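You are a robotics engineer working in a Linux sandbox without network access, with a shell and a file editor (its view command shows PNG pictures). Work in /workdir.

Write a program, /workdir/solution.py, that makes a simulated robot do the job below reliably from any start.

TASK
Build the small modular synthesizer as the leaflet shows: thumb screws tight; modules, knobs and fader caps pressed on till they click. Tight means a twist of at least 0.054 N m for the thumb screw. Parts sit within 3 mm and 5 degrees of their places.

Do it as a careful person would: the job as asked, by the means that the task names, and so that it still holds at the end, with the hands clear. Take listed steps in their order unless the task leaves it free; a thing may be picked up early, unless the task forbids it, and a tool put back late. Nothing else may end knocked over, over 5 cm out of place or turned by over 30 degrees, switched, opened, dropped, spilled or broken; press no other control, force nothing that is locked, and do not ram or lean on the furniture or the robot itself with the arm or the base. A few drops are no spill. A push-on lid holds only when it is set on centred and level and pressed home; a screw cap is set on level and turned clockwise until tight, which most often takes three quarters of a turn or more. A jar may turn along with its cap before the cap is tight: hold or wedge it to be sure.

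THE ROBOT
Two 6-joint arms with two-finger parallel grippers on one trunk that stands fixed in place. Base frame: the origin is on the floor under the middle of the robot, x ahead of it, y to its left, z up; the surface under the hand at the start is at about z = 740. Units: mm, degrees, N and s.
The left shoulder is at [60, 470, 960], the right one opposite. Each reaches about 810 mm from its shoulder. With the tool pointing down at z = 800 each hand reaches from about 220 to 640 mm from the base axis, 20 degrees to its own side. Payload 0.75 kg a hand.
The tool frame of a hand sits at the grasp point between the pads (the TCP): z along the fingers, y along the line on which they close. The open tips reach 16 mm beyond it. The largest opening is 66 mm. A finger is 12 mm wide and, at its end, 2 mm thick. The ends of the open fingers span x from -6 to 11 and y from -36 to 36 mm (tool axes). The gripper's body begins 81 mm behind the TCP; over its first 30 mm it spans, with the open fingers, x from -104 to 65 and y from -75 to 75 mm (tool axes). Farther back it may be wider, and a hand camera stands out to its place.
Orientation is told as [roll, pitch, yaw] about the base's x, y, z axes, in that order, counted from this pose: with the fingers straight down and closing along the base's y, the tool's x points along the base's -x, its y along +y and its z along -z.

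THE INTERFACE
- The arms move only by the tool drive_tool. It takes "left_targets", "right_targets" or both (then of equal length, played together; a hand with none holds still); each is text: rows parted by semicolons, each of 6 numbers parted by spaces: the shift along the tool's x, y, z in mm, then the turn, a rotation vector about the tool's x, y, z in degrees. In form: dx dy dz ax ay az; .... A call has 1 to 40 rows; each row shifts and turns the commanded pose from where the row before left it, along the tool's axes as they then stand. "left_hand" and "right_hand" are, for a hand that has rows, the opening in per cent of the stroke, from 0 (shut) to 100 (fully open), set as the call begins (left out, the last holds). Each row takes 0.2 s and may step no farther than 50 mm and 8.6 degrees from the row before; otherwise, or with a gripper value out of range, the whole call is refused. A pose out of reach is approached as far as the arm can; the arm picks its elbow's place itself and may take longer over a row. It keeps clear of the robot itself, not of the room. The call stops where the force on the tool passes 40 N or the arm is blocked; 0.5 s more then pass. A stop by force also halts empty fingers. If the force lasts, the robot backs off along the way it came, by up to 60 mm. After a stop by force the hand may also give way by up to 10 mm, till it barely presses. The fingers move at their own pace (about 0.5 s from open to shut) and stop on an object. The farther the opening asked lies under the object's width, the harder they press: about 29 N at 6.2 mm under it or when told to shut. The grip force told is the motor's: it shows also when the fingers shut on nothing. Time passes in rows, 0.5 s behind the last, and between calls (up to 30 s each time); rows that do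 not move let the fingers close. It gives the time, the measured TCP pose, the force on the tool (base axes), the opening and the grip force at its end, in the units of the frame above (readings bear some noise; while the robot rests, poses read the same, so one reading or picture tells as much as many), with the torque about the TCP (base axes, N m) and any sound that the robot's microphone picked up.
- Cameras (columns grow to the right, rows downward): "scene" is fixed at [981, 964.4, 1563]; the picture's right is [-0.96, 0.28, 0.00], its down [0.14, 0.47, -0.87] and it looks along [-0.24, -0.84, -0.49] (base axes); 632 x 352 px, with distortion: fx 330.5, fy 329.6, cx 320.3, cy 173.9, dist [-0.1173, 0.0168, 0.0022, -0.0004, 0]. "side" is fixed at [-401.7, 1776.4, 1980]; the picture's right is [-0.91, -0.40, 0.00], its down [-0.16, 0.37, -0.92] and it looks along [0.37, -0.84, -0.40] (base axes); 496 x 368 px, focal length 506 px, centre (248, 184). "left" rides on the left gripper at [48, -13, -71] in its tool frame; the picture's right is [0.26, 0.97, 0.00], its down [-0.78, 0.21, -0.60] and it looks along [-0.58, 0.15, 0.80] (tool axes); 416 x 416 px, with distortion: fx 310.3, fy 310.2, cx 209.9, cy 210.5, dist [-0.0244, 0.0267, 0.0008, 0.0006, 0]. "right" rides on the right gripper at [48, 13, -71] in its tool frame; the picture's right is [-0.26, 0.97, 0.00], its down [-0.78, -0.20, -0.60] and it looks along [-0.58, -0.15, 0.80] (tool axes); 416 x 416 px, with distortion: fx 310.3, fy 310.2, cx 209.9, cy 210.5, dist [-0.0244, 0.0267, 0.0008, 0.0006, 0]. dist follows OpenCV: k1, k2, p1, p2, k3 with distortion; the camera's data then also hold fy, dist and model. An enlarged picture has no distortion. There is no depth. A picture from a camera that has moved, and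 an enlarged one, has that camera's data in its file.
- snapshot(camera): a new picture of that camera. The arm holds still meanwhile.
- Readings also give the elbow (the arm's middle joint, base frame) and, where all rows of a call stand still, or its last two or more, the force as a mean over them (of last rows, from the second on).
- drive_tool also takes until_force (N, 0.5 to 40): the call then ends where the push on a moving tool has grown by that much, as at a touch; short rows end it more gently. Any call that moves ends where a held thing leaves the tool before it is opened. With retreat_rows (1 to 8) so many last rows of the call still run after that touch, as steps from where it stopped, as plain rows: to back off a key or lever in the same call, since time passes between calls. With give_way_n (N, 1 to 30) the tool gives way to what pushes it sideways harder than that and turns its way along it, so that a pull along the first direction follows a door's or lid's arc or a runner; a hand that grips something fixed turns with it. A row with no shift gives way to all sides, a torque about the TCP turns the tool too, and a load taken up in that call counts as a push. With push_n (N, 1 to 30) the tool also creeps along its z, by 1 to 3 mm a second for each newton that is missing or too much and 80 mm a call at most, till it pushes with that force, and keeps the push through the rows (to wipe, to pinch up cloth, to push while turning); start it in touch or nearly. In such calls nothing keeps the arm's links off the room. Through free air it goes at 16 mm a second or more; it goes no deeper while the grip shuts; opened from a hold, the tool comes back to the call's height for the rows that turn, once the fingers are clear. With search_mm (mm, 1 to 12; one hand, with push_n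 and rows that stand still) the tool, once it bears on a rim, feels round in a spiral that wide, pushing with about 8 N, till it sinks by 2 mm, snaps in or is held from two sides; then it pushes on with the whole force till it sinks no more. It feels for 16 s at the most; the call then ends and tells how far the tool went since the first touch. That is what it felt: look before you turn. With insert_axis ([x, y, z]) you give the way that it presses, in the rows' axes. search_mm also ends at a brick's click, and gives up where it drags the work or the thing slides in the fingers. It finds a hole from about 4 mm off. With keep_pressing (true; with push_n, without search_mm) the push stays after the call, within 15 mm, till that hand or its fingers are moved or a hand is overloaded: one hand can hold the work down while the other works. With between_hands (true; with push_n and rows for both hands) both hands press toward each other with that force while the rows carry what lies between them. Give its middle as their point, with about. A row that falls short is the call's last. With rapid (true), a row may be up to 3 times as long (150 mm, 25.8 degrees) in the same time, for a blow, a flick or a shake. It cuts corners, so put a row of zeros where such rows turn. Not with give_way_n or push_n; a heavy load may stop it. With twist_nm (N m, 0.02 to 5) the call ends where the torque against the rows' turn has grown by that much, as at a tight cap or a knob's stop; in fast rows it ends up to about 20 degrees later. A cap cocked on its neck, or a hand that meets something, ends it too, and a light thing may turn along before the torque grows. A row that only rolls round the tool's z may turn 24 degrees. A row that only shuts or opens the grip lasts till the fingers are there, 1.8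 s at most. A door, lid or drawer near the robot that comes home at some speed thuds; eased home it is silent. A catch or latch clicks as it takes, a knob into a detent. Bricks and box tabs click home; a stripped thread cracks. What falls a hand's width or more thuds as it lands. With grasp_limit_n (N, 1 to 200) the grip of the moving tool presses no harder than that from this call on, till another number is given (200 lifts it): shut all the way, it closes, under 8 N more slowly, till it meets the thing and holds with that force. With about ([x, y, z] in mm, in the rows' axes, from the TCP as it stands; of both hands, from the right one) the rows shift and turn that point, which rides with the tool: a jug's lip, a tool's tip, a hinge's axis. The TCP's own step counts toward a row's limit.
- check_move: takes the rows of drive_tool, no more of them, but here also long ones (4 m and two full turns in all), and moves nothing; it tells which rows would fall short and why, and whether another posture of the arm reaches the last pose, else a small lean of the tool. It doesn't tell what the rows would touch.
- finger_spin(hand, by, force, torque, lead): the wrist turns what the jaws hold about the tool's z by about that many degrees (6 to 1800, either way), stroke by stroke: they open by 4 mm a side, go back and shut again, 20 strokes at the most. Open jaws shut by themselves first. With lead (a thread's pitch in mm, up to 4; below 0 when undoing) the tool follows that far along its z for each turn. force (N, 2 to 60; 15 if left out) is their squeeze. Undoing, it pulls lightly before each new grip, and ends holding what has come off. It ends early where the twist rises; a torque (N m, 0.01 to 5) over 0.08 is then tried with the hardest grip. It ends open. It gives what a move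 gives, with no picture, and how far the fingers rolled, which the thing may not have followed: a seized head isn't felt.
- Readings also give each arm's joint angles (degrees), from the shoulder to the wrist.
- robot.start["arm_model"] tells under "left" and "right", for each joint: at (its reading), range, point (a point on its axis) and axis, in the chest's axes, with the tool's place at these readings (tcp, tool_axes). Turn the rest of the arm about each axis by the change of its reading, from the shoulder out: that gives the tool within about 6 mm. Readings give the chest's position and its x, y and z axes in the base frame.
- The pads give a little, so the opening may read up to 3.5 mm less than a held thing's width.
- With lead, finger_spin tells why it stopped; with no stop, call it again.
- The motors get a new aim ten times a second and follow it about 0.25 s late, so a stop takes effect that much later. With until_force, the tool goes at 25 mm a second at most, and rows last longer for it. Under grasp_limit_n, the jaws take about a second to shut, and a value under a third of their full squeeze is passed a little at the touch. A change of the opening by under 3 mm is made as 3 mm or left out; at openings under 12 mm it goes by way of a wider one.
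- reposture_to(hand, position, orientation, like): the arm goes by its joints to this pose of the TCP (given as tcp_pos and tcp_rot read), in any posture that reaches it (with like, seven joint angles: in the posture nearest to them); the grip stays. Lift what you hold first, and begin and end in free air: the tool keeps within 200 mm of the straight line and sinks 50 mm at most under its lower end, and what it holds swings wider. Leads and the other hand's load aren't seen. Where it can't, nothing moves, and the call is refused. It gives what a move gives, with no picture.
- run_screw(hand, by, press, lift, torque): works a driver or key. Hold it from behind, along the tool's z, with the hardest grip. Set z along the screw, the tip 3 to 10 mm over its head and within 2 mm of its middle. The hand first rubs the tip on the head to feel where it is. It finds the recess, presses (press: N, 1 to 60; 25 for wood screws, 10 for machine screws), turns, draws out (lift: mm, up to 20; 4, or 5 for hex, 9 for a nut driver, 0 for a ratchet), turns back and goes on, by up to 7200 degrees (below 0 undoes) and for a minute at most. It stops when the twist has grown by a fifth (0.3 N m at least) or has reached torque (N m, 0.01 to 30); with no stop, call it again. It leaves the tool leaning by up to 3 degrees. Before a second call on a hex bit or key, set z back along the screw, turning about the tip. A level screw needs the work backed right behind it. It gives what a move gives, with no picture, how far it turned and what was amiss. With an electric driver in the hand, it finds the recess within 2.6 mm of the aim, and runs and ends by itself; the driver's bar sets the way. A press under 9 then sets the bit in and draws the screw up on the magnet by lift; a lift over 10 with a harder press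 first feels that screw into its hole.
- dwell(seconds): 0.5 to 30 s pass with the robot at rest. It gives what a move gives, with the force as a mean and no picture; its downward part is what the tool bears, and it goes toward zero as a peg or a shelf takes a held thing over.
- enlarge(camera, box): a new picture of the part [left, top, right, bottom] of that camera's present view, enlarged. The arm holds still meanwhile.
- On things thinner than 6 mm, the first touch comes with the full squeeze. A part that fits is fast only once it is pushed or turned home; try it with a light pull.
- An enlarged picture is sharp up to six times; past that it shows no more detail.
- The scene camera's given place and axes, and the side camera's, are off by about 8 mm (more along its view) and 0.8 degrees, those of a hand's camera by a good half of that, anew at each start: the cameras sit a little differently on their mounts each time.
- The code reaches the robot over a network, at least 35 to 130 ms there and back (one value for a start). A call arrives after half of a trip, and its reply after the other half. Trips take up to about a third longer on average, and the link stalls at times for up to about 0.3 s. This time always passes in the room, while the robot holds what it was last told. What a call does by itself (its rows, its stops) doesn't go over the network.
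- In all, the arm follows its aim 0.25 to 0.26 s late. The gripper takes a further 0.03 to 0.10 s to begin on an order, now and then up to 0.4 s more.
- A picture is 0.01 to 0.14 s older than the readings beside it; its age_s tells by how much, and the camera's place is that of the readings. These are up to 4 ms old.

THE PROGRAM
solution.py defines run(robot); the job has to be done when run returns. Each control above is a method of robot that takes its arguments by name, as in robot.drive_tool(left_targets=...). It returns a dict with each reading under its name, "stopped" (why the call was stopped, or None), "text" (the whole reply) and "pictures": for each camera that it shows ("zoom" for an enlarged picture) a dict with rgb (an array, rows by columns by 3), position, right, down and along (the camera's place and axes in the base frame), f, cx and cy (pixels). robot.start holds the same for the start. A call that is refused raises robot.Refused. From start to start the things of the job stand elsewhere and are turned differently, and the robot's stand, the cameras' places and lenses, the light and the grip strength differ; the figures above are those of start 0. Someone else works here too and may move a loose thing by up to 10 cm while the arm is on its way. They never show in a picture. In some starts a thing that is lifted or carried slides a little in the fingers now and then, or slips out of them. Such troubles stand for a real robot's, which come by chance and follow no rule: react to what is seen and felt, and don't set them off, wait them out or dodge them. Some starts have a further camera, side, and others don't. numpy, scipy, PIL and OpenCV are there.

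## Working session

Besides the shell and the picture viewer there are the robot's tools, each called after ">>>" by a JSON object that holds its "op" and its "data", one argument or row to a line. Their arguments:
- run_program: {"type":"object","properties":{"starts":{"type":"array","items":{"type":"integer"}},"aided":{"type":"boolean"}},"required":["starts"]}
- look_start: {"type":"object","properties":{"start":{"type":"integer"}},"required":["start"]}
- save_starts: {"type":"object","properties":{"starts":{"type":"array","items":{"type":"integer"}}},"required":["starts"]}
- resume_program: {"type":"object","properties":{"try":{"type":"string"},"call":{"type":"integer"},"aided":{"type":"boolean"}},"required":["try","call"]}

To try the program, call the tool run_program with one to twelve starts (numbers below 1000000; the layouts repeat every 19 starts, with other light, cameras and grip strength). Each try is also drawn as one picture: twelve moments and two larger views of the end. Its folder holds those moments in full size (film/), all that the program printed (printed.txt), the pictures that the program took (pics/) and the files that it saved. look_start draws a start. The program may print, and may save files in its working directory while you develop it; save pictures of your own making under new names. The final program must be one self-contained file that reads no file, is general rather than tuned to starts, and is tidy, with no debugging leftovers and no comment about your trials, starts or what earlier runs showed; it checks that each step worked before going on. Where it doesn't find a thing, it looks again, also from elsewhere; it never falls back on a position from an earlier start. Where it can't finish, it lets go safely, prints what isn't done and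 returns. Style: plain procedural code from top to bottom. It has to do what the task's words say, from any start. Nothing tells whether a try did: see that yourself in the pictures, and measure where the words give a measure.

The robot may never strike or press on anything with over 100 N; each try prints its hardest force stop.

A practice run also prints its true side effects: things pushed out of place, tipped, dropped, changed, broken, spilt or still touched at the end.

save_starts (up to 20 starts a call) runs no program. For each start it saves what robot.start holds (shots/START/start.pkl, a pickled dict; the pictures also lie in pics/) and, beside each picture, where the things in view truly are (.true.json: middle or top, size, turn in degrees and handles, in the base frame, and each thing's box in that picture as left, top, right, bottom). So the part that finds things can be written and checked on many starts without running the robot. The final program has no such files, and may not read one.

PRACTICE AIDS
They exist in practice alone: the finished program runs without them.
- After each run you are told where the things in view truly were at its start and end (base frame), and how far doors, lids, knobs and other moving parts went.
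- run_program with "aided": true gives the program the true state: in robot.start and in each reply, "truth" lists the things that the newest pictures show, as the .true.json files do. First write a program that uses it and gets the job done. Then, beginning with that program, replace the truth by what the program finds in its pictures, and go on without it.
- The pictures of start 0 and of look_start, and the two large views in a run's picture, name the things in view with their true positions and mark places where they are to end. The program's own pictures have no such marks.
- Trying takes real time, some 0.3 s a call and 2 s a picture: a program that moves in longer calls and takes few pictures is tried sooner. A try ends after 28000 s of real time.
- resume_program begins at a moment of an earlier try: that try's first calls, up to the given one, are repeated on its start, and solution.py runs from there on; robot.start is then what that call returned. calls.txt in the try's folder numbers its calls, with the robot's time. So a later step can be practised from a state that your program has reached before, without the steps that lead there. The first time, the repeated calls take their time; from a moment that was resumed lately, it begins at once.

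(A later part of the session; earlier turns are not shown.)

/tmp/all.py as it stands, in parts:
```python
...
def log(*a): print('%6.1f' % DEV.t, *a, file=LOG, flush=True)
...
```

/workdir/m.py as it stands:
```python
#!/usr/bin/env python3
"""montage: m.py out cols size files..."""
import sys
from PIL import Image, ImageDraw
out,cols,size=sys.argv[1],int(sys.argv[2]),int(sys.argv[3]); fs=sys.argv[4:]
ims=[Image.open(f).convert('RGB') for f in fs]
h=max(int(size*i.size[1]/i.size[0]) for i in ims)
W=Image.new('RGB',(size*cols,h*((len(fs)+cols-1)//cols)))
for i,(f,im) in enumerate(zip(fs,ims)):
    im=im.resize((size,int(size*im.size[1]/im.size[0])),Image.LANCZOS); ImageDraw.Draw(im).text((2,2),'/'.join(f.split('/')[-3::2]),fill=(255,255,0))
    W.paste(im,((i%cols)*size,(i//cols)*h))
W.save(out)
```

```bash
cd /workdir; dev/seg 028_start43 1104 1116 "view|in tool" | sed 's/lag \[[^]]*\]//'; echo; dev/seg 028_start39 1334 1341 "view|in tool" | sed 's/lag \[[^]]*\]//'; echo; dev/seg 028_start47 298 311 "view|in tool"; python3 m.py v/a.png 3 420 runs/028_start43/v18{5,6}.jpg runs/028_start39/v283.jpg runs/028_start47/v{099,100,101}.jpg
```

```text
1104.9 . r 2 [246.3 64.1 799.8]  F [2. 8. 1.] w 12.2 32.8
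1105.9 . r 2 [246.4 65. 802. ]  F [ -4. -12. -1.] w 12.2 34.3
1106.9 . r 2 [247.5 66.4 802.4]  F [-2. -6. -0.] w 12.2 32.6
1107.9 . r 2 [247.1 65.9 802.2]  F [-3. -8. 0.] w 12.2 33.3
1108.9 . r 2 [247.2 66.5 801.5]  F [2. 8. 1.] w 12.2 33.1
1108.9 rel [ 0. 0.68 11.79 -1.32 0.13 0.06]
1109.9 . r 2 [247.1 67.2 798.7]  F [1. 7. 2.] w 12.2 32.6
1109.9 rel [-0.68 0.75 8.98 -1.11 0.5 0.16]
1110.9 . r 2 [246.1 67.3 797.4]  F [2. 7. 6.] w 12.2 33.0
1110.9 rel [-1.03 -0.15 7.72 -1.13 0.58 0.02]
1111.9 . r 2 [244.9 67.4 795.4]  F [1. 9. 8.] w 12.2 33.2
1111.9 rel [-1.39 -1.31 5.7 -1.05 0.71 0.19]
1111.9 PECK screw [0. 0. 0.] [-1.39 -1.31 5.7 -1.05 0.71 0.19] [1. 9. 8.]
1112.8 . r 2 [245. 67.4 795.4]  F [1. 6. 7.] w 12.2 33.1
1114.9 . r 2 [245.1 67.4 795.5]  F [1. 4. 1.] w 27.1 0.1 heard: thud, thud

1334.3 . r 3 [308. 71.5 810.3]  F [-1. -3. 4.] w 12.3 29.2
1335.4 . r 2 [307.5 72.1 803.6]  F [-1. 1. 3.] w 12.3 29.0
1336.3 . r 2 [306.5 71.2 798. ]  F [2. 6. 1.] w 12.6 28.7
1336.3 rel [ 0.93 -0.54 6.99 -0.49 0.71 0.31]
1337.3 . r 2 [306.5 71.1 797.8]  F [-0. -3. 2.] w 12.5 29.0
1337.3 rel [ 1.01 -0.58 6.82 -0.5 0.69 0.37]
1338.2 . r 2 [308. 71. 794.5]  F [-3. -8. 8.] w 11.8 29.1
1338.2 rel [ 1.12 0.94 3.53 -0.34 0.72 -0. ]
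1338.2 PECK screw [0. 0. 0.] [ 1.12 0.94 3.53 -0.34 0.72 -0. ] [-3. -8. 8.]
1339.2 . r 2 [308. 71.4 793.8]  F [ -6. -12. 2.] w 11.8 29.6
1340.3 . r 2 [308.7 71.4 793.4]  F [-0. -0. 2.] w 26.8 0.0

 298.5 . r 2 [452.3 -8.9 811.9] lag [ 0.03 -0.3 0.86 0.32 -0.6 -0.63] F [-12. -16. 0.] w 15.2 23.8
 299.5 . r 2 [452.5 -9. 811.9] lag [ 0.14 0.18 0.07 0.21 0.12 -0.58] F [-5. -7. 2.] w 15.2 24.0
 300.4 . r 2 [452.4 -9.2 811.3] lag [ 0.34 0.14 0.06 -0.23 0.27 -0.08] F [0. 1. 1.] w 15.2 23.8
 301.4 . r 2 [451.9 -10.4 811.3] lag [ 0.12 0.07 -0.47 0.47 0.12 0.37] F [ -7. -13. -2.] w 15.2 24.0
 302.4 . r 2 [452. -10.6 811.4] lag [ 0.23 0.07 -0.56 0.16 0.18 0.48] F [4. 2. 0.] w 15.2 24.2
 303.4 . r 2 [451.9 -9.4 811.5] lag [ 0.14 0.08 0.49 0.11 -0.48 -0.56] F [4. 3. 1.] w 15.2 24.1
 303.4 rel [ 1.19 0.85 19.77 -0.51 1.55 -0.46]
 304.4 . r 2 [452. -9.6 807.8] lag [ 0.22 0.08 0.19 -0.09 -0.1 -0.67] F [-1. -4. -0.] w 15.2 23.6
 304.4 rel [ 1.31 0.93 15.99 -0.65 1.87 -0.46]
 305.4 . r 2 [451.9 -9.6 807.6] lag [ 0.11 0.06 0.54 0.14 -0.55 -0.43] F [4. 3. 3.] w 15.2 23.8
 305.4 rel [ 1.08 0.82 15.76 -0.72 1.83 -0.1 ]
 306.3 . r 2 [449.5 -9.4 798. ] lag [ 0.09 0.06 -0.66 -0.31 0.64 0.09] F [ 8. 10. 1.] w 15.2 23.8
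 306.3 rel [ 0.19 -1.75 5.91 -1.03 2.16 0.55]
 307.3 . r 2 [449.4 -9.2 797.7] lag [-0.03 0.05 0.7 -0.29 -1.02 0.27] F [-4. -6. 2.] w 15.2 24.2
 307.3 rel [ 0.03 -1.75 5.77 -0.82 2.05 0.53]
 308.3 . r 2 [447.5 -8. 789.3] lag [-0.36 0.1 -0.4 -0.06 0.31 0.22] F [4. 6. 3.] w 15.5 23.8
 308.3 rel [-1.48 -3.37 -2.23 -0.2 2.13 0.96]
 309.2 . r 2 [447.3 -6.6 785.9] lag [-0.5 0.23 -0.28 0.03 0.4 0.15] F [4. 8. 4.] w 15.5 24.1
 309.2 rel [-2.96 -3.17 -4.9 0.9 2.12 0.99]
 310.2 . r 2 [447.3 -6.4 786.2] lag [-0.34 0.68 -0.32 -0.37 -0.2 0.28] F [-14. -17. 2.] w 15.5 23.4
 310.2 rel [-2.37 -3.13 -4.71 0.77 1.05 0.45]
 310.2 PECK cheek [0. 0. 0.] [-2.37 -3.13 -4.71 0.77 1.05 0.45] [-14. -17. 2.]
```

View /workdir/v/a.png

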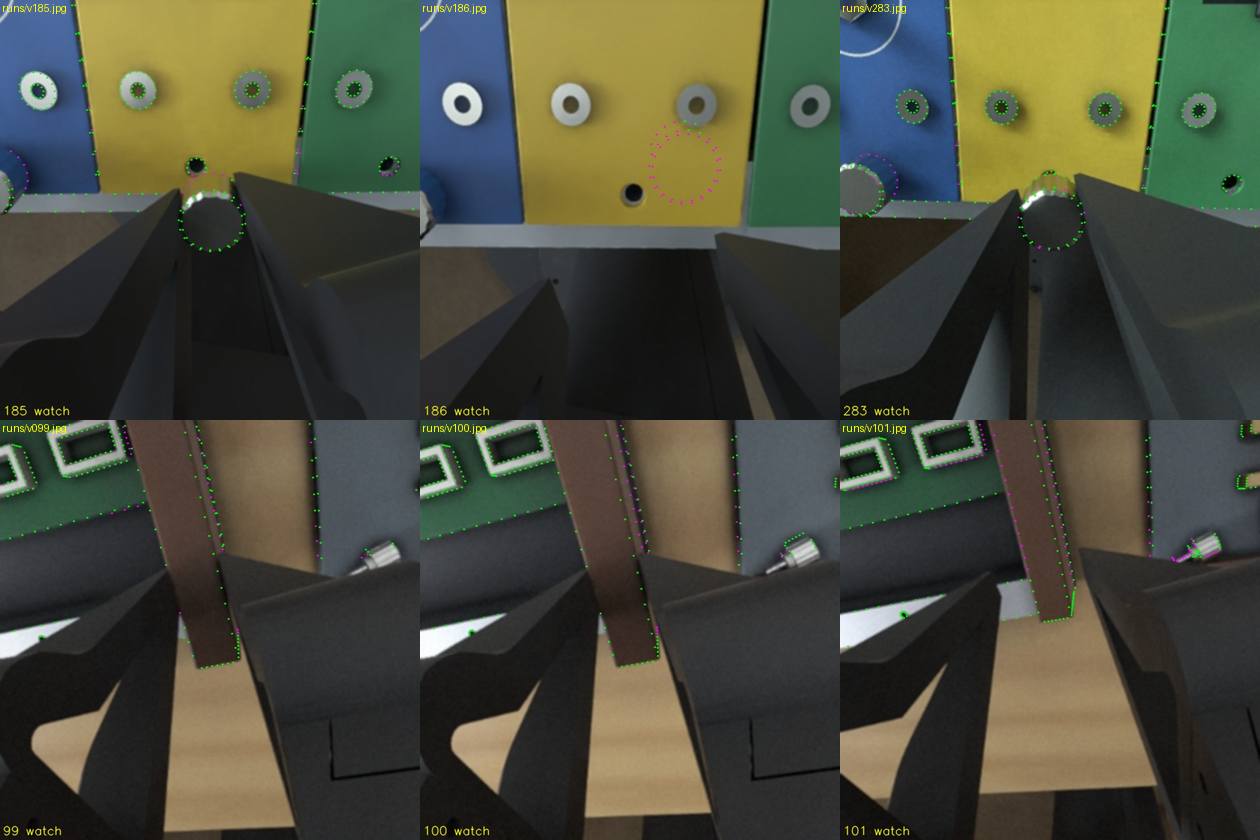

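```bash
cd /workdir
P="STEP|STROKE|MISHAP|LEFT|PECK|PRESSED|DRAG|FOUND|GRIP|work pose"; dev/lg 028_start74 "$P" 130 | sed 's/  */ /g' | grep -B12 -A32 "isn't fast" | grep -v "STEP\|no screw"; echo; dev/lg 028_start53 "$P" 130 | sed 's/  */ /g'| grep -B11 -A12 "isn't fast"
```

```text
1984.9 GRIP screw 11.8 14 [-0.85 -0.69 -1.66]
2005.0 PECK screw [0. 0. 0.] [-1.27 -0.47 4.39 1.07 -0.96 0.28] [-13. 24. 13.]
2009.0 LEFT screw [-0.36 -0.12 4.96 -1.22 -0.5 -0.02] False
2031.2 STROKE right 159.0 0 12.6 [ -0.36 -0.12 4.96 -1.08 1.43 149.98]
2042.3 STROKE right 159.0 0 12.6 [ -0.36 -0.12 4.96 -1.08 1.43 149.98]
2053.4 STROKE right 160.0 0 12.6 [ -0.11 -0.16 4.42 -1.12 1.47 149.97]
2065.3 STROKE right 159.0 0 12.6 [ -0.11 -0.16 4.42 -1.12 1.47 149.97]
2076.9 STROKE right 159.0 0 11.8 [ 1.02 1.19 5.03 -1.33 1.33 150.05]
2087.1 STROKE right 160.0 0 11.8 [ 1.09 1.28 4.57 -1.38 1.3 150.05]
2098.0 STROKE right 134.0 1 11.8 [ 1.16 1.4 4.22 -1.43 1.24 150.05]
2108.0 STROKE right -139.0 1 11.8 [ 1.18 1.46 4.09 -1.45 1.15 150.05]
2115.3 STROKE right -139.0 1 11.8 [ 1.13 1.56 4.34 -1.53 1.1 150.05]
2118.2 MISHAP the screw isn't fast
2270.3 GRIP screw 12.6 14 [-0.39 0.9 -0.46]
2285.8 MISHAP the screw slipped out of the fingers
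2297.8 FOUND AGAIN True holder [368.1 290.7 740.1] yaw 14.9 tilt 0.0
3753.3 MISHAP the grasp of the case failed
3759.4 MISHAP the case has moved
3774.8 FOUND AGAIN True case [356.8 -48.6 739.7] yaw -17.8 tilt 0.0
3787.6 MISHAP the grasp of the case failed

1338.8 STROKE right 160.0 0 11.9 [ 0.09 0.24 2.08 -2.84 0.23 59.94]
1351.3 STROKE right 152.0 1 12.1 [ 0.07 0.28 1.6 -2.88 0.2 59.94]
1372.9 STROKE right -5.0 0 12.5 [ 0.17 0.32 1.02 -2.85 0.19 59.94]
1381.5 STROKE right -154.0 1 12.1 [ 0.18 0.3 0.95 -2.84 0.16 59.94]
1389.9 STROKE right -127.0 1 11.9 [ 0.2 0.25 1.01 -2.85 0.13 59.94]
1408.9 STROKE right -5.0 0 12.5 [ 0.1 0.23 0.91 -2.87 0.06 59.94]
1421.1 STROKE right 87.0 1 6.2 [ 0.18 0.22 0.87 -2.86 0.06 59.94]
1434.8 STROKE right -64.0 1 12.3 [ 0.04 0.16 1.04 -2.9 0. 59.94]
1453.6 STROKE right -6.0 0 12.1 [ 0.08 0.16 0.87 -2.89 -0.02 59.93]
1462.1 STROKE right -115.0 1 12.1 [ 0.21 0.16 0.79 -2.88 -0.02 59.93]
1469.4 STROKE right -150.0 1 12.5 [ 0.12 0.13 0.77 -2.9 -0.07 59.93]
1472.2 MISHAP the screw isn't fast
1477.9 STEP 9 screw
1504.6 STROKE right 158.0 1 6.6 [ 0.08 -0.13 0.51 -2.77 3.14 58.2 ]
1509.2 MISHAP the case has moved
1515.1 STEP 9 screw
1520.8 FOUND AGAIN True case [377.7 -77.3 739.2] yaw -79.2 tilt 0.1
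1534.2 STROKE right -111.0 1 12.1 [-0.04 0.06 0.7 -3.73 3.89 58.19]
1541.9 STROKE right -159.0 1 12.1 [-0.02 0.01 0.67 -3.71 3.85 58.19]
1546.0 STROKE right -160.0 1 12.1 [ 0.01 -0.03 0.64 -3.7 3.81 58.19]
1548.8 STEP 10 screw
1564.1 GRIP screw 11.9 14 [ 0.87 -0.16 1.68]
1588.8 GRIP screw 11.9 14 [ 0.77 -0.2 1.54]
1606.8 PECK screw [0. 0. 0.] [ 0.5 -0.71 9.82 0.45 -0.14 -0.33] [-8. -1. 12.]
```

```bash
cd /workdir
cat > dev/pecks.py <<'EOF'
import sys,glob,re
fam=sys.argv[1]
for f in sorted(sum([glob.glob('/workdir/runs/%s*/log.txt'%r) for r in sys.argv[2:]],[])):
    out=[];arm='';on=False
    for l in open(f,errors='ignore'):
        w=l.split()
        if len(w)<2: continue
        if w[1]=='STEP': on=w[-1]==fam; out+=['|']*on
        if not on: continue
        n=[[float(x) for x in g.split()] for g in re.findall(r'\[([-\d. e]+)\]',l)] if w[1] in('PECK','PRESSED') else None
        if w[1]=='GRIP': out.append('g')
        if w[1]=='PECK': out.append('%.1f'%n[1][2]+('' if n[2][2]>7.5 else '~'))
        if w[1]=='LEFT' and w[-1]=='True': out.append('c')
        if w[1]=='PRESSED': out.append('P%.0f%s'%(-n[0][2],'c'*(w[2]=='True')))
        if w[1]=='MISHAP': out.append('M')
    print(f.split('/')[3].replace('_start','/'),' '.join(out))
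EOF
python3 dev/pecks.py cheek 025 026 028; python3 dev/pecks.py module 028
```

```text
025/19 
025/23 
025/26 
026/28 | g 1.2 P0 | g g -1.6 P0
026/34 | g 32.8 31.9 31.4 31.1 30.4 30.1 12.3 P18 M | P-0 | g g -1.5 P1
026/55 | g -1.2 P-0 | M | M | M | M | M | M
028/39 | g -1.0 P-1 | g g 7.7 P1
028/41 | g 15.2 -3.6 P0 | g g 0.7 P1
028/42 | g 17.6 -0.7 P0 | g g 0.8 P-1
028/43 | g 17.7 17.3 -0.5 P-0 | g g -1.7 P0
028/44 | g 15.9 -0.8 P-0 | g g 16.9 17.0 17.1 17.3 17.4 16.9 16.9 16.5 16.4 16.2 16.5 M | g -0.5 P0
028/46 | g 19.2 18.4 18.9 18.3 20.4 19.3 19.3 21.8 20.6 21.4 22.5 M | g 18.3 18.6 18.8 19.3 20.1 19.4 21.2 22.0 20.0 21.5 21.4 M | g 0.8 P1 | g g g -2.1 P-0
028/47 | g -4.7~ 12.3 P19 M | g 3.2 P1 | M | M | M | M | M | M | M
028/48 | g 0.1 P0 | g g -0.2 P-0
028/51 | g -0.9 P0 | g g 15.7 -1.1 P1
028/52 | g 0.1 P0 | g g M | g -2.8 P1
028/53 | g 0.8 P1 | g g 5.6 P1
028/74 | g 16.2 16.4 18.6 17.8 19.8 0.7 P0 | g g g g 16.9 0.3 P1
028/39 | g -0.3 P1c | g 0.2 P1c | g -0.3 P0c | g -0.9 P1c | g -0.6 P-0c
028/41 | g -0.4 P0c | g -0.3 P0c | g -0.1 P0c | g 0.1 P0c | g -0.7 P0c
028/42 | g 6.4 P-0c | g 1.1 P-0c | g -1.3 P-0c | g 4.2 P0c | g 14.8 12.6 -1.6 P-0c
028/43 | g 0.1 P-0c | g 6.6 P-0c | g 0.8 P-0c | g -0.1 P-0c | g -0.6 P-0c
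028/44 | g 0.2 P0c | g -0.2 P-0c | g 0.4 P0c | g 0.0 P0c | g -0.3 P1c
028/46 | g 0.4 P-1c | g 1.0 P-0c | g 0.9 P-1c | g 0.1 P-1c | g -0.5 P1 P-0c
028/47 
028/48 | g -0.3 P-0c | g 8.0 P-0c | g 8.8 0.2 P0c | g 0.0 P-0c | g 0.1 P0c
028/51 | g -0.0 P0c | g 0.2 P-0c | g -1.2 P0c | g -0.9 P1c | g -0.3 P1c
028/52 | g 16.1 15.7 1.9 P0c | g 2.1 P1c | g 1.7 P0c | g -0.8 P0c | g 6.4 M | g -0.6 P0c
028/53 | g 6.7 P0c | g -0.3 P-1c | g M | g 0.3 P0c | g -0.2 P0c | g g 0.5 P0c
028/74 | g -0.1 P-0c | g -0.2 P-0c | g 1.8 P-1c | g -1.3 P-0c | g 1.4 P0c
```

```bash
cd /workdir && wc -l src/* && cat src/80_hands.py
```

```text
    18 src/00_head.py
   202 src/10_geometry.py
    80 src/20_parts.py
   133 src/30_frames.py
   248 src/40_vision.py
   157 src/50_motion.py
   129 src/55_paths.py
   141 src/60_find.py
   277 src/65_survey.py
   124 src/70_plan.py
    45 src/75_case.py
   289 src/80_hands.py
   186 src/90_job.py
  2029 total
# ---------------------------------------------------------------- handling a thing

MOUTHS = {'cheek': 18, 'module': 12, 'screw': 10, 'knob': 12.5, 'cap': 12.5}  # how far over its seat a part first meets it
SEARCH = [np.zeros(3)] * 3 + [reach * about(2, 140 * k)[:, 0] for k, reach in enumerate(np.linspace(1.2, 2.6, 8))]
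PINCH_PLAY = np.array([0.7, 0.3, 0.7, 2, 3, 2])  # how a thing may shift between the fingers


def watch(arm, thing, point=None):
    """Updates the model from a picture taken where the arm is, a close one of a small thing or of a point.
    Tells whether the thing may be where it is thought to be."""
    view = picture(arm, placed(thing)[:3, 3] if extent(thing) < 30 else point, 90)
    observe(view)
    for doubted in poorly_seen([world.case] + [thing] * (thing is not world.case), 0.66):
        refit(view, doubted)
    log_watch(arm, thing, view)  # dev
    return not thing.missed


def watch_case(arm, point=None):
    loosen(world.case, leeway(world.case, 1.5))
    if not watch(arm, world.case, point):
        raise Mishap('the case has moved')


def close_in(arm, T, distances, way=Z):
    for distance in distances:
        nudge(arm, shifted(T, distance * way))
        if bears(arm):
            return
    creep(arm, T, 1.2, tries=3)


def rise(arm, height):
    glide(arm, shifted(placed(arm.tool), height * Z))


def pick_up(thing, carry):
    """Grasps and lifts a thing as planned. Gives False, with nothing touched, if the plan has to be made anew."""
    arm, way = carry.arm, way_out(carry.tool)
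    thing.pose = before = min(thing.pose @ twins(thing.family), key=lambda T: norm(step_between(T @ carry.grasp, carry.tool)[3:]))
    park(other_arm(arm))
    travel(arm, shifted(carry.tool, 45 * way), carry.opening)
    loosen(thing, leeway(thing, 1) * [1, 1, 0.3, 0.3, 0.3, 1])
    thing.known = watch(arm, thing)
    moved = step_between(before, placed(thing)) * (1 if extent(thing) > 30 else [1, 1, 1, 0, 0, 1])
    if not thing.known or norm(moved * [1, 1, 1, 0.5, 0.5, 0.5]) > 6:
        return False
    close_in(arm, nudged(before, moved) @ inv(before) @ carry.tool, (30, 19, 9, 0), way)
    set_grip(arm, 0)
    log('GRIP', thing.name, arm.width, carry.width, miss_of(arm, nudged(before, moved) @ inv(before) @ carry.tool))  # dev
    if not -4 < arm.width - carry.width < 2.5:
        thing.known = False
        raise Mishap(f'the grasp of the {thing.name} failed')
    pinch = inv(placed(arm.tool)) @ placed(thing) @ carry.grasp @ pose(at=TIP)
    squared = nudged(pinch, np.r_[-Y * pinch[1, 3], np.cross(pinch[:3, 1], Y) / DEG])
    put(thing, placed(arm.tool) @ squared @ inv(carry.grasp @ pose(at=TIP)), PINCH_PLAY, arm.tool)
    arm.holds, arm.taken_from = thing, placed(thing)
    watch(arm, thing)
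    rise(arm, 40)
    world.clicked = False
    return True


def check_hold(arm, play=1.0):
    loosen(arm.holds, play * PINCH_PLAY)
    return watch(arm, arm.holds)


def ease(arm):
    """Takes the pressure off whatever the tool bears on."""
    if bears(arm):
        drive(arm, np.linspace(arm.aim, arm.links.angles, 3)[1:])
    relax(arm)


def let_go(arm, opening):
    ease(arm)
    thing, arm.holds = arm.holds, None
    put(thing, placed(thing), leeway(thing, 1.5))
    set_grip(arm, opening)
    rise(arm, 45)


def lower(arm, T):
    """Brings the held thing to a pose from above, till it bears on what is under it."""
    thing = arm.holds
    travel(arm, shifted(T @ inv(thing.pose), 25 * Z))
    check_hold(arm)
    for height in (12, *np.arange(4, -12, -2.5)):
        nudge(arm, shifted(T @ inv(thing.pose), height * Z))
        if bears(arm):
            break
    log('LAID', step_between(T, placed(thing)))  # dev


def tool_for(arm, parent, seat, offset):
    """The tool's pose that has the held thing at an offset from its seat on a parent."""
    return placed(parent) @ shifted(seat, offset) @ inv(arm.holds.pose)


def off_seat(thing, parent, seat):
    return step_between(seat, inv(placed(parent)) @ placed(thing))


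def peck(arm, parent, seat, offset):
    """Lowers the held thing toward its seat till it bears on something. Tells whether it went in."""
    thing, mouth = arm.holds, MOUTHS[arm.holds.family]
    point = apply(thing.pose, -10 * Z)
    creep(arm, tool_for(arm, parent, seat, offset + (mouth + 3) * Z), 0.7, point, 5)
    height = off_seat(thing, parent, seat)[2]
    while not bears(arm) and height > -8:
        height = min(height, off_seat(thing, parent, seat)[2] + 1) - (2 if height > mouth - 4 else 3.5)
        nudge(arm, tool_for(arm, parent, seat, offset + height * Z), point)
        log('      rel', off_seat(thing, parent, seat))  # dev
    log('PECK', thing.name, offset, off_seat(thing, parent, seat), arm.force.round())  # dev
    return world.clicked or bears(arm) and off_seat(thing, parent, seat)[2] < mouth - 3.5


def insert(arm, parent, seat):
    """Brings the held thing over its seat and pecks at that, farther and farther around. Tells whether it went in.
    A cheek comes down clear of the case's end wall first."""
    family, doubts = arm.holds.family, 0
    mouth, outward = MOUTHS[family] * Z, 7 * np.sign(seat[0, 3]) * X * (family == 'cheek')
    for _ in range(3):
        travel(arm, tool_for(arm, parent, seat, mouth + 32 * Z + outward))
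        loosen(parent, leeway(parent, 1))
        check_hold(arm)
        if not parent.missed:
            break
        find_moved()
    for offset in SEARCH:
        for height, share in ((22, 1), (13, 1), (7, 0.5)) if family == 'cheek' else ((11, 0),):
            nudge(arm, tool_for(arm, parent, seat, mouth + height * Z + share * outward))
        loosen(parent, leeway(parent, 0.5))
        doubts += not check_hold(arm, 0.6) or parent.missed
        if doubts > 2:
            break
        if peck(arm, parent, seat, offset):
            return True
        nudge(arm, shifted(placed(arm.tool), 7 * Z))
    return False


def set_down(arm, T, opening):
    """Leaves the held thing at a pose for the time being; an upright screw in a hole of the rack."""
    thing, board = arm.holds, named('board')[0]
    if thing.family == 'screw' and T[2, 2] > 0.9:
        insert(arm, board, inv(placed(board)) @ T)
    else:
        lower(arm, T)
    let_go(arm, opening)
    thing.known = watch(arm, thing)


def push(arm, most, point=TIP):
    """Pushes straight down with a point of the tool, harder and harder, till a click or that many newtons."""
    for _ in range(14):
        if world.clicked or arm.force[2] > most or norm(arm.force) > most + 3:
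            break
        effect = jacobian(arm.links.angles + arm.links.offsets, point)
        drive(arm, [arm.aim - 3.5 * effect[2] / (1000 * DEG * STIFFNESS)] * 3)


def handiest(tools, costs):
    """The arm and the one of some poses of the tool that cost least. The other arm makes way."""
    side, k = np.unravel_index(costs.argmin(), costs.shape)
    if costs[side, k] == np.inf:
        raise Mishap('no arm reaches the place')
    park(world.arms[1 - side])
    return world.arms[side], tools[k]


def hover(arm, T, opening):
    """Brings the tool over a pose at the case and looks. Gives that pose as the case is now seen to stand."""
    on_case = inv(placed(world.case)) @ T
    travel(arm, shifted(T, 38 * Z), opening)
    watch_case(arm)
    return placed(world.case) @ on_case


def press(point, most):
    """Presses on a point of the case with the shut fingertips of the arm that reaches it best. Tells how far over it they ended."""
    R = about(2, np.arange(0, 360, 15))[:, None] @ about(0, np.arange(-30, 31, 10)) @ POINTING_DOWN
    tools = placed(world.case) @ pose(R.reshape(-1, 3, 3), point) @ pose(at=-TIP)
    costs = reach_costs(tools, 12) + [np.nan_to_num(norm(angles_for(arm, tools) - arm.links.angles, axis=1)) / 200 for arm in world.arms]
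    costs += np.maximum(3 - room(world.left, scenery(surroundings()), shifted(tools, 4 * Z), 0), 0)
    arm, T = handiest(tools, costs)
    T = hover(arm, T, 0)
    close_in(arm, T, (18, 8, 3, *range(0, -10, -2)))
    push(arm, most)
    log('PRESSED', world.clicked, arm.name, miss_of(arm, T), arm.force)  # dev
    height = -miss_of(arm, T)[2]
    ease(arm)
    rise(arm, 40)
    return height


def drag_clear(thing):
    """Draws a thing that lies too close to others into the open, with the fingertips pressing on its top."""
    T, scene = placed(thing), scenery(surroundings([thing]))
    points = apply(T, thing.shape['marks'][:, :3])
    upper = points[points[:, 2] > points[:, 2].min() + 3]
    ways = about(2, np.arange(0, 360, 15))[:, :, 0]
    way = max(ways, key=lambda way: sum(np.sqrt(clearance(scene, upper + far * way, 12).clip(0)).sum() for far in (5, 10, 18, 28)))
    top, turned = np.array([*T[:2, 3], points[:, 2].max()]), heading(T[:3, 2] if abs(T[2, 2]) < 0.7 else T[:3, 1])
    R = about(2, (turned, turned + 180))[:, None] @ about(1, (-20, 0, 20)) @ POINTING_DOWN
    tools = pose(R.reshape(-1, 3, 3), top) @ pose(at=-TIP)
    arm, tool = handiest(tools, reach_costs(tools, 6) + np.maximum(3 - room(world.left, scene, shifted(tools, 4 * Z), 8), 0))
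    travel(arm, shifted(tool, 40 * Z), 25)
    watch(arm, thing)
    set_grip(arm, 8)
    close_in(arm, shifted(tool, (placed(thing) - T)[:3, 3]), (22, 10, 4, 4, *range(2, -6, -2)))
    push(arm, 11)
    log('DRAG', where(thing), way, miss_of(arm, tool), arm.force)  # dev
    step = angles_for(arm, shifted(placed(arm.tool), 20 * way)) - angles_for(arm, placed(arm.tool))
    thing.known = False
    drive(arm, np.linspace(arm.aim, arm.aim + np.nan_to_num(step), 9)[1:])
    ease(arm)
    rise(arm, 45)


def roll(arm, angle, step=23.5, **options):
    """Turns the wrist alone."""
    return drive(arm, np.linspace(arm.aim, [*arm.aim[:5], angle], int(abs(angle - arm.aim[5]) / step) + 2)[1:], **options)


def stroke(arm, screw, head, slowly):
    """Grips a screw's head and turns it by up to nearly a turn. Tells whether it stopped the wrist or rolled out of the grip."""
    roll(arm, -160)
    put(screw, placed(screw), (0.3, 0.3, 1, 0.5, 0.5, 0), world.case)
    watch_case(arm, placed(screw)[:3, 3])
    axis = np.array([2.6 if slowly else 1.2, 0, TIP[2]])
    level = about(2, heading(-placed(arm.tool)[:3, 0])) @ POINTING_DOWN
    creep(arm, pose(level, apply(placed(world.case), head)) @ pose(at=-axis), 0.8, axis, 4)
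    set_grip(arm, 6.5)
    if arm.width < 9.5:
        screw.known = False
        raise Mishap('the screw is not between the fingers')
    reply = roll(arm, -5, 4, twist_nm=0.07) if slowly else roll(arm, 160, twist_nm=0.05)
    resisted = 'torque' in (reply['stopped'] or '') or arm.width < 9.5
    log('STROKE', arm.name, arm.links.angles[5].round(), int(resisted), arm.width, off_seat(screw, world.case, screw.seat))  # dev
    set_grip(arm, 24)
    return resisted


def tighten(screw):
    """Turns a screw in. Once it resists, two slow strokes have to meet 0.07 N m. Tells whether they did."""
    head = apply(screw.seat, -2 * Z)
    tools = pose(about(2, np.arange(0, 360, 10)) @ POINTING_DOWN, apply(placed(world.case), head) + TIP * Z)
    costs = reach_costs(tools, 0) + [np.nan_to_num(abs(angles_for(arm, tools)[:, 5] + 140)) / 100 + norm(miss_of(arm, tools[0])) / 1500
                                     for arm in world.arms]
    (arm, T), stops = handiest(tools, costs), 0
    close_in(arm, hover(arm, T, 26), (18, 8))
    for _ in range(16):
        stops = stops + 1 if stroke(arm, screw, head, stops > 0) else 0
        if stops == 3:
            break
    rise(arm, 40)
    return stops == 3


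def drag_case(goal):
    """Slides the case to a goal, with a hand on each cheek."""
    case, grasps, holds = world.case, grasps_of('cheek'), []
    cheeks = sorted(named('cheek'), key=lambda cheek: cheek.seat[0, 3])
    for side, (arm, cheek) in enumerate(zip(world.arms, cheeks)):
        here, there = (station(cheek, T @ cheek.seat, grasps, 4) for T in (placed(case), goal))
        costs = here.costs[side] + there.costs[side] + 99 * (apply(grasps.poses, TIP)[:, 2] < 14)
        if costs.min() > 99:
            raise Mishap('the case is out of reach')
        close_in(arm, hover(arm, shifted(here.tools[np.unravel_index(costs.argmin(), costs.shape)], 3 * Z), 27), (22, 10, 0))
        set_grip(arm, 0)
        if arm.width < 12:
            raise Mishap('the grasp of the case failed')
        holds.append(inv(placed(case)) @ placed(arm.tool))
    for T in [*case_way(goal), goal]:
        left, right = (np.linspace(arm.aim, angles_for(arm, T @ hold) + 0.7 * (arm.aim - arm.links.angles), 6)[1:]
                       for arm, hold in zip(world.arms, holds))
        rows, world.right.aim = rows_of(world.right, right), right[-1]
        put(case, T, leeway(case, 8))
        drive(world.left, left, right_targets='; '.join(rows))
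        log('   drag', [miss_of(arm, T @ hold) for arm, hold in zip(world.arms, holds)], world.right.force)  # dev
    for arm in world.arms:
        drive(arm, [arm.links.angles])
        set_grip(arm, 27)
        rise(arm, 45)
    look(world.left, goal[:3, 3], 300)
```

```bash
cd /workdir && cat src/90_job.py
```

```text
# ---------------------------------------------------------------- the job

PRESS_POINTS = {'cheek': (0, 0, 23), 'module': (0, 3, 0), 'white module': (0, 18, 0), 'knob': (0, 0, 8), 'cap': (0, 0, 8)}


def leaflet_steps():
    """Each part with its seat on the case, in the leaflet's order."""
    steps = [('cheek', pose(at=(141 * s, 0, 31))) for s in (1, -1)]
    steps += [(colour + ' module', module_seat(colour)) for colour in MODULES]
    steps += [('screw', module_seat(colour) @ pose(at=(0, SCREW_Y, 8.5))) for colour in MODULES]
    for colour in sorted(MODULES, key=lambda colour: colour == 'green'):
        steps += [('cap' if colour == 'green' else colour + ' knob', module_seat(colour) @ pose(at=(0, y, 10))) for y in MODULES[colour][2]]
    return steps


def sits(thing, seat, height):
    """Whether a thing is known to be on a seat, no higher than that over it."""
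    shift = off_seat(thing, world.case, seat)[:3]
    return thing.known and norm(shift[:2]) < 3 and shift[2] < height and angle_between(placed(thing)[:3, 2], Z) < 3 + 150 / extent(thing)


def next_carry(things, seat):
    """The handiest of some like things, and how to carry it toward a seat. If none can be grasped, one is drawn clear."""
    goal = placed(world.case) @ seat
    found = sorted((thing for thing in things if thing.known), key=lambda thing: norm((placed(thing) - goal)[:3, 3]) - 500 * placed(thing)[2, 2])
    for thing in found:
        put(thing, rested(scenery(surroundings([thing])), thing, placed(thing), 4.5), leeway(thing, 0.7))
        carry = plan(thing, goal)
        if carry:
            return thing, carry
    if not found:
        raise Mishap(f'no {things[0].name} is found')
    drag_clear(found[0])
    raise Mishap(f"the {things[0].name} couldn't be grasped where it lay")


def find_lost(things):
    find_moved()
    for thing in things:
        if not thing.known:
            find_again(thing)


def fetch(things, seat):
    """Gets one of some like things into a hand, grasped so that it can go on a seat; on the way it may be set down."""
    for _ in range(8):
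        thing, carry = next_carry(things, seat)
        target = inv(placed(world.case)) @ carry.target
        if pick_up(thing, carry):
            if carry.final:
                return thing, carry, target
            set_down(carry.arm, carry.target, carry.release)
            things = [thing]
        find_lost(things)
    raise Mishap(f"the {things[0].name} can't be turned the right way")


def set_on(things, seat):
    """Sets one of some like things on a seat, unless one is there already, and gives that one."""
    case, height = world.case, MOUTHS[things[0].family] - 2
    find_lost(things)
    for thing in things:
        thing.seat = None
        if sits(thing, seat, height):
            return thing
    thing, carry, target = fetch(things, seat)
    if not insert(carry.arm, case, target):
        raise Mishap(f"the {thing.name} doesn't go in")
    if thing.family in ('knob', 'cap'):
        push(carry.arm, 16, thing.pose[:3, 3])
    let_go(carry.arm, carry.release)
    put(thing, placed(case) @ shifted(target, 5 * Z * (thing.family == 'screw')), leeway(thing, 1), case)
    loosen(case, leeway(case, 1))
    thing.known = watch(carry.arm, thing) or world.clicked
    log('LEFT', thing.name, off_seat(thing, case, target), world.clicked)  # dev
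    find_moved()
    if not (world.clicked or sits(thing, seat, height) or find_again(thing) and sits(thing, seat, height)):
        raise Mishap(f"the {thing.name} isn't on its seat")
    return thing


def install(kind, seat):
    """Sets a loose thing of a kind on its seat and makes it fast. From then on it is a part of the case."""
    case = world.case
    thing = set_on([thing for thing in named(kind) if thing.seat is None or thing.seat is seat], seat)
    put(thing, placed(thing), leeway(thing, 1), case)
    thing.seat, point = seat, PRESS_POINTS.get(kind, PRESS_POINTS.get(thing.family))
    if kind == 'screw':
        fast = tighten(thing) and sits(thing, seat, 3)
    elif kind == 'cheek':
        fast = abs(press(apply(seat, point), 12)) < 4
    else:
        for most in (30, 33):
            if not world.clicked:
                press(apply(seat, point), most)
        fast = world.clicked
    thing.known = False
    if not fast:
        raise Mishap(f"the {kind} isn't fast")
    case.shape = joined(case.shape, thing.shape, seat[:3, 3])


def move_case(goal):
    find_moved()
    if norm(step_between(placed(world.case), goal)) > 20 and not in_the_way(goal):
        drag_case(goal)


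def bring_case_near(for_modules):
    """Slides the case to where it is best worked on, unless it still is there."""
    find_moved()
    if for_modules not in world.work_poses or norm(step_between(placed(world.case), world.work_poses[for_modules])) > 35:
        world.work_poses[for_modules] = work_pose(for_modules)
        move_case(world.work_poses[for_modules])


def free_hand(arm):
    """Puts back what the hand still holds, opens it and lifts it clear."""
    thing = arm.holds
    if thing and arm.width < 2:
        put(thing, placed(thing), 0)
        arm.holds, thing.known = None, False
    drive(arm, [arm.links.angles])
    if arm.holds:
        rise(arm, 35)
        set_down(arm, arm.taken_from, arm.width + 9)
        thing.known = False
    elif placed(arm.tool)[2, 3] < SAFE_HEIGHT:
        set_grip(arm, arm.width + 9)
        rise(arm, 50)


def works(step, *arguments):
    """Carries out a step and tells whether it went without a mishap."""
    try:
        step(*arguments)
    except (Mishap, world.robot.Refused) as trouble:
        print('Mishap:', trouble)
        log('MISHAP', trouble)  # dev
        return False
    return True


def persist(tries, step, *arguments):
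    """Tries a step till it works, and frees the hands after each mishap."""
    for _ in range(tries):
        if works(step, *arguments):
            return True
        for arm in world.arms:
            any(works(free_hand, arm) for _ in range(3))
    return False


def assemble(steps):
    """Takes steps off the list as they are done, till one doesn't work in several tries."""
    failures = 0
    while steps and failures < (3 if world.case.missed else 7):
        kind, seat = steps[0]
        log('STEP', 20 - len(steps), kind)  # dev
        if kind != 'cheek':
            persist(2, bring_case_near, kind.endswith('module'))
        failures = 0 if persist(1, install, kind, seat) else failures + 1
        if not failures:
            del steps[0]
            checkpoint('s%d' % (20 - len(steps)))  # dev


def run(robot):
    steps = leaflet_steps()
    for _ in range(3):
        begin(robot)
        if persist(1, survey):
            world.home = placed(world.case)
            checkpoint('survey')  # dev
            assemble(steps)
            break
    finish(steps)


def finish(steps):
    """Puts the synthesizer back where the case stood, takes the hands away and tells what is left to do."""
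    if all(kind != 'cheek' for kind, _ in steps):
        persist(3, move_case, world.home)
    for arm in world.arms:
        persist(2, park, arm)
    print('Not done: ' + ', '.join(kind for kind, _ in steps) if steps else 'The synthesizer is built.')
```

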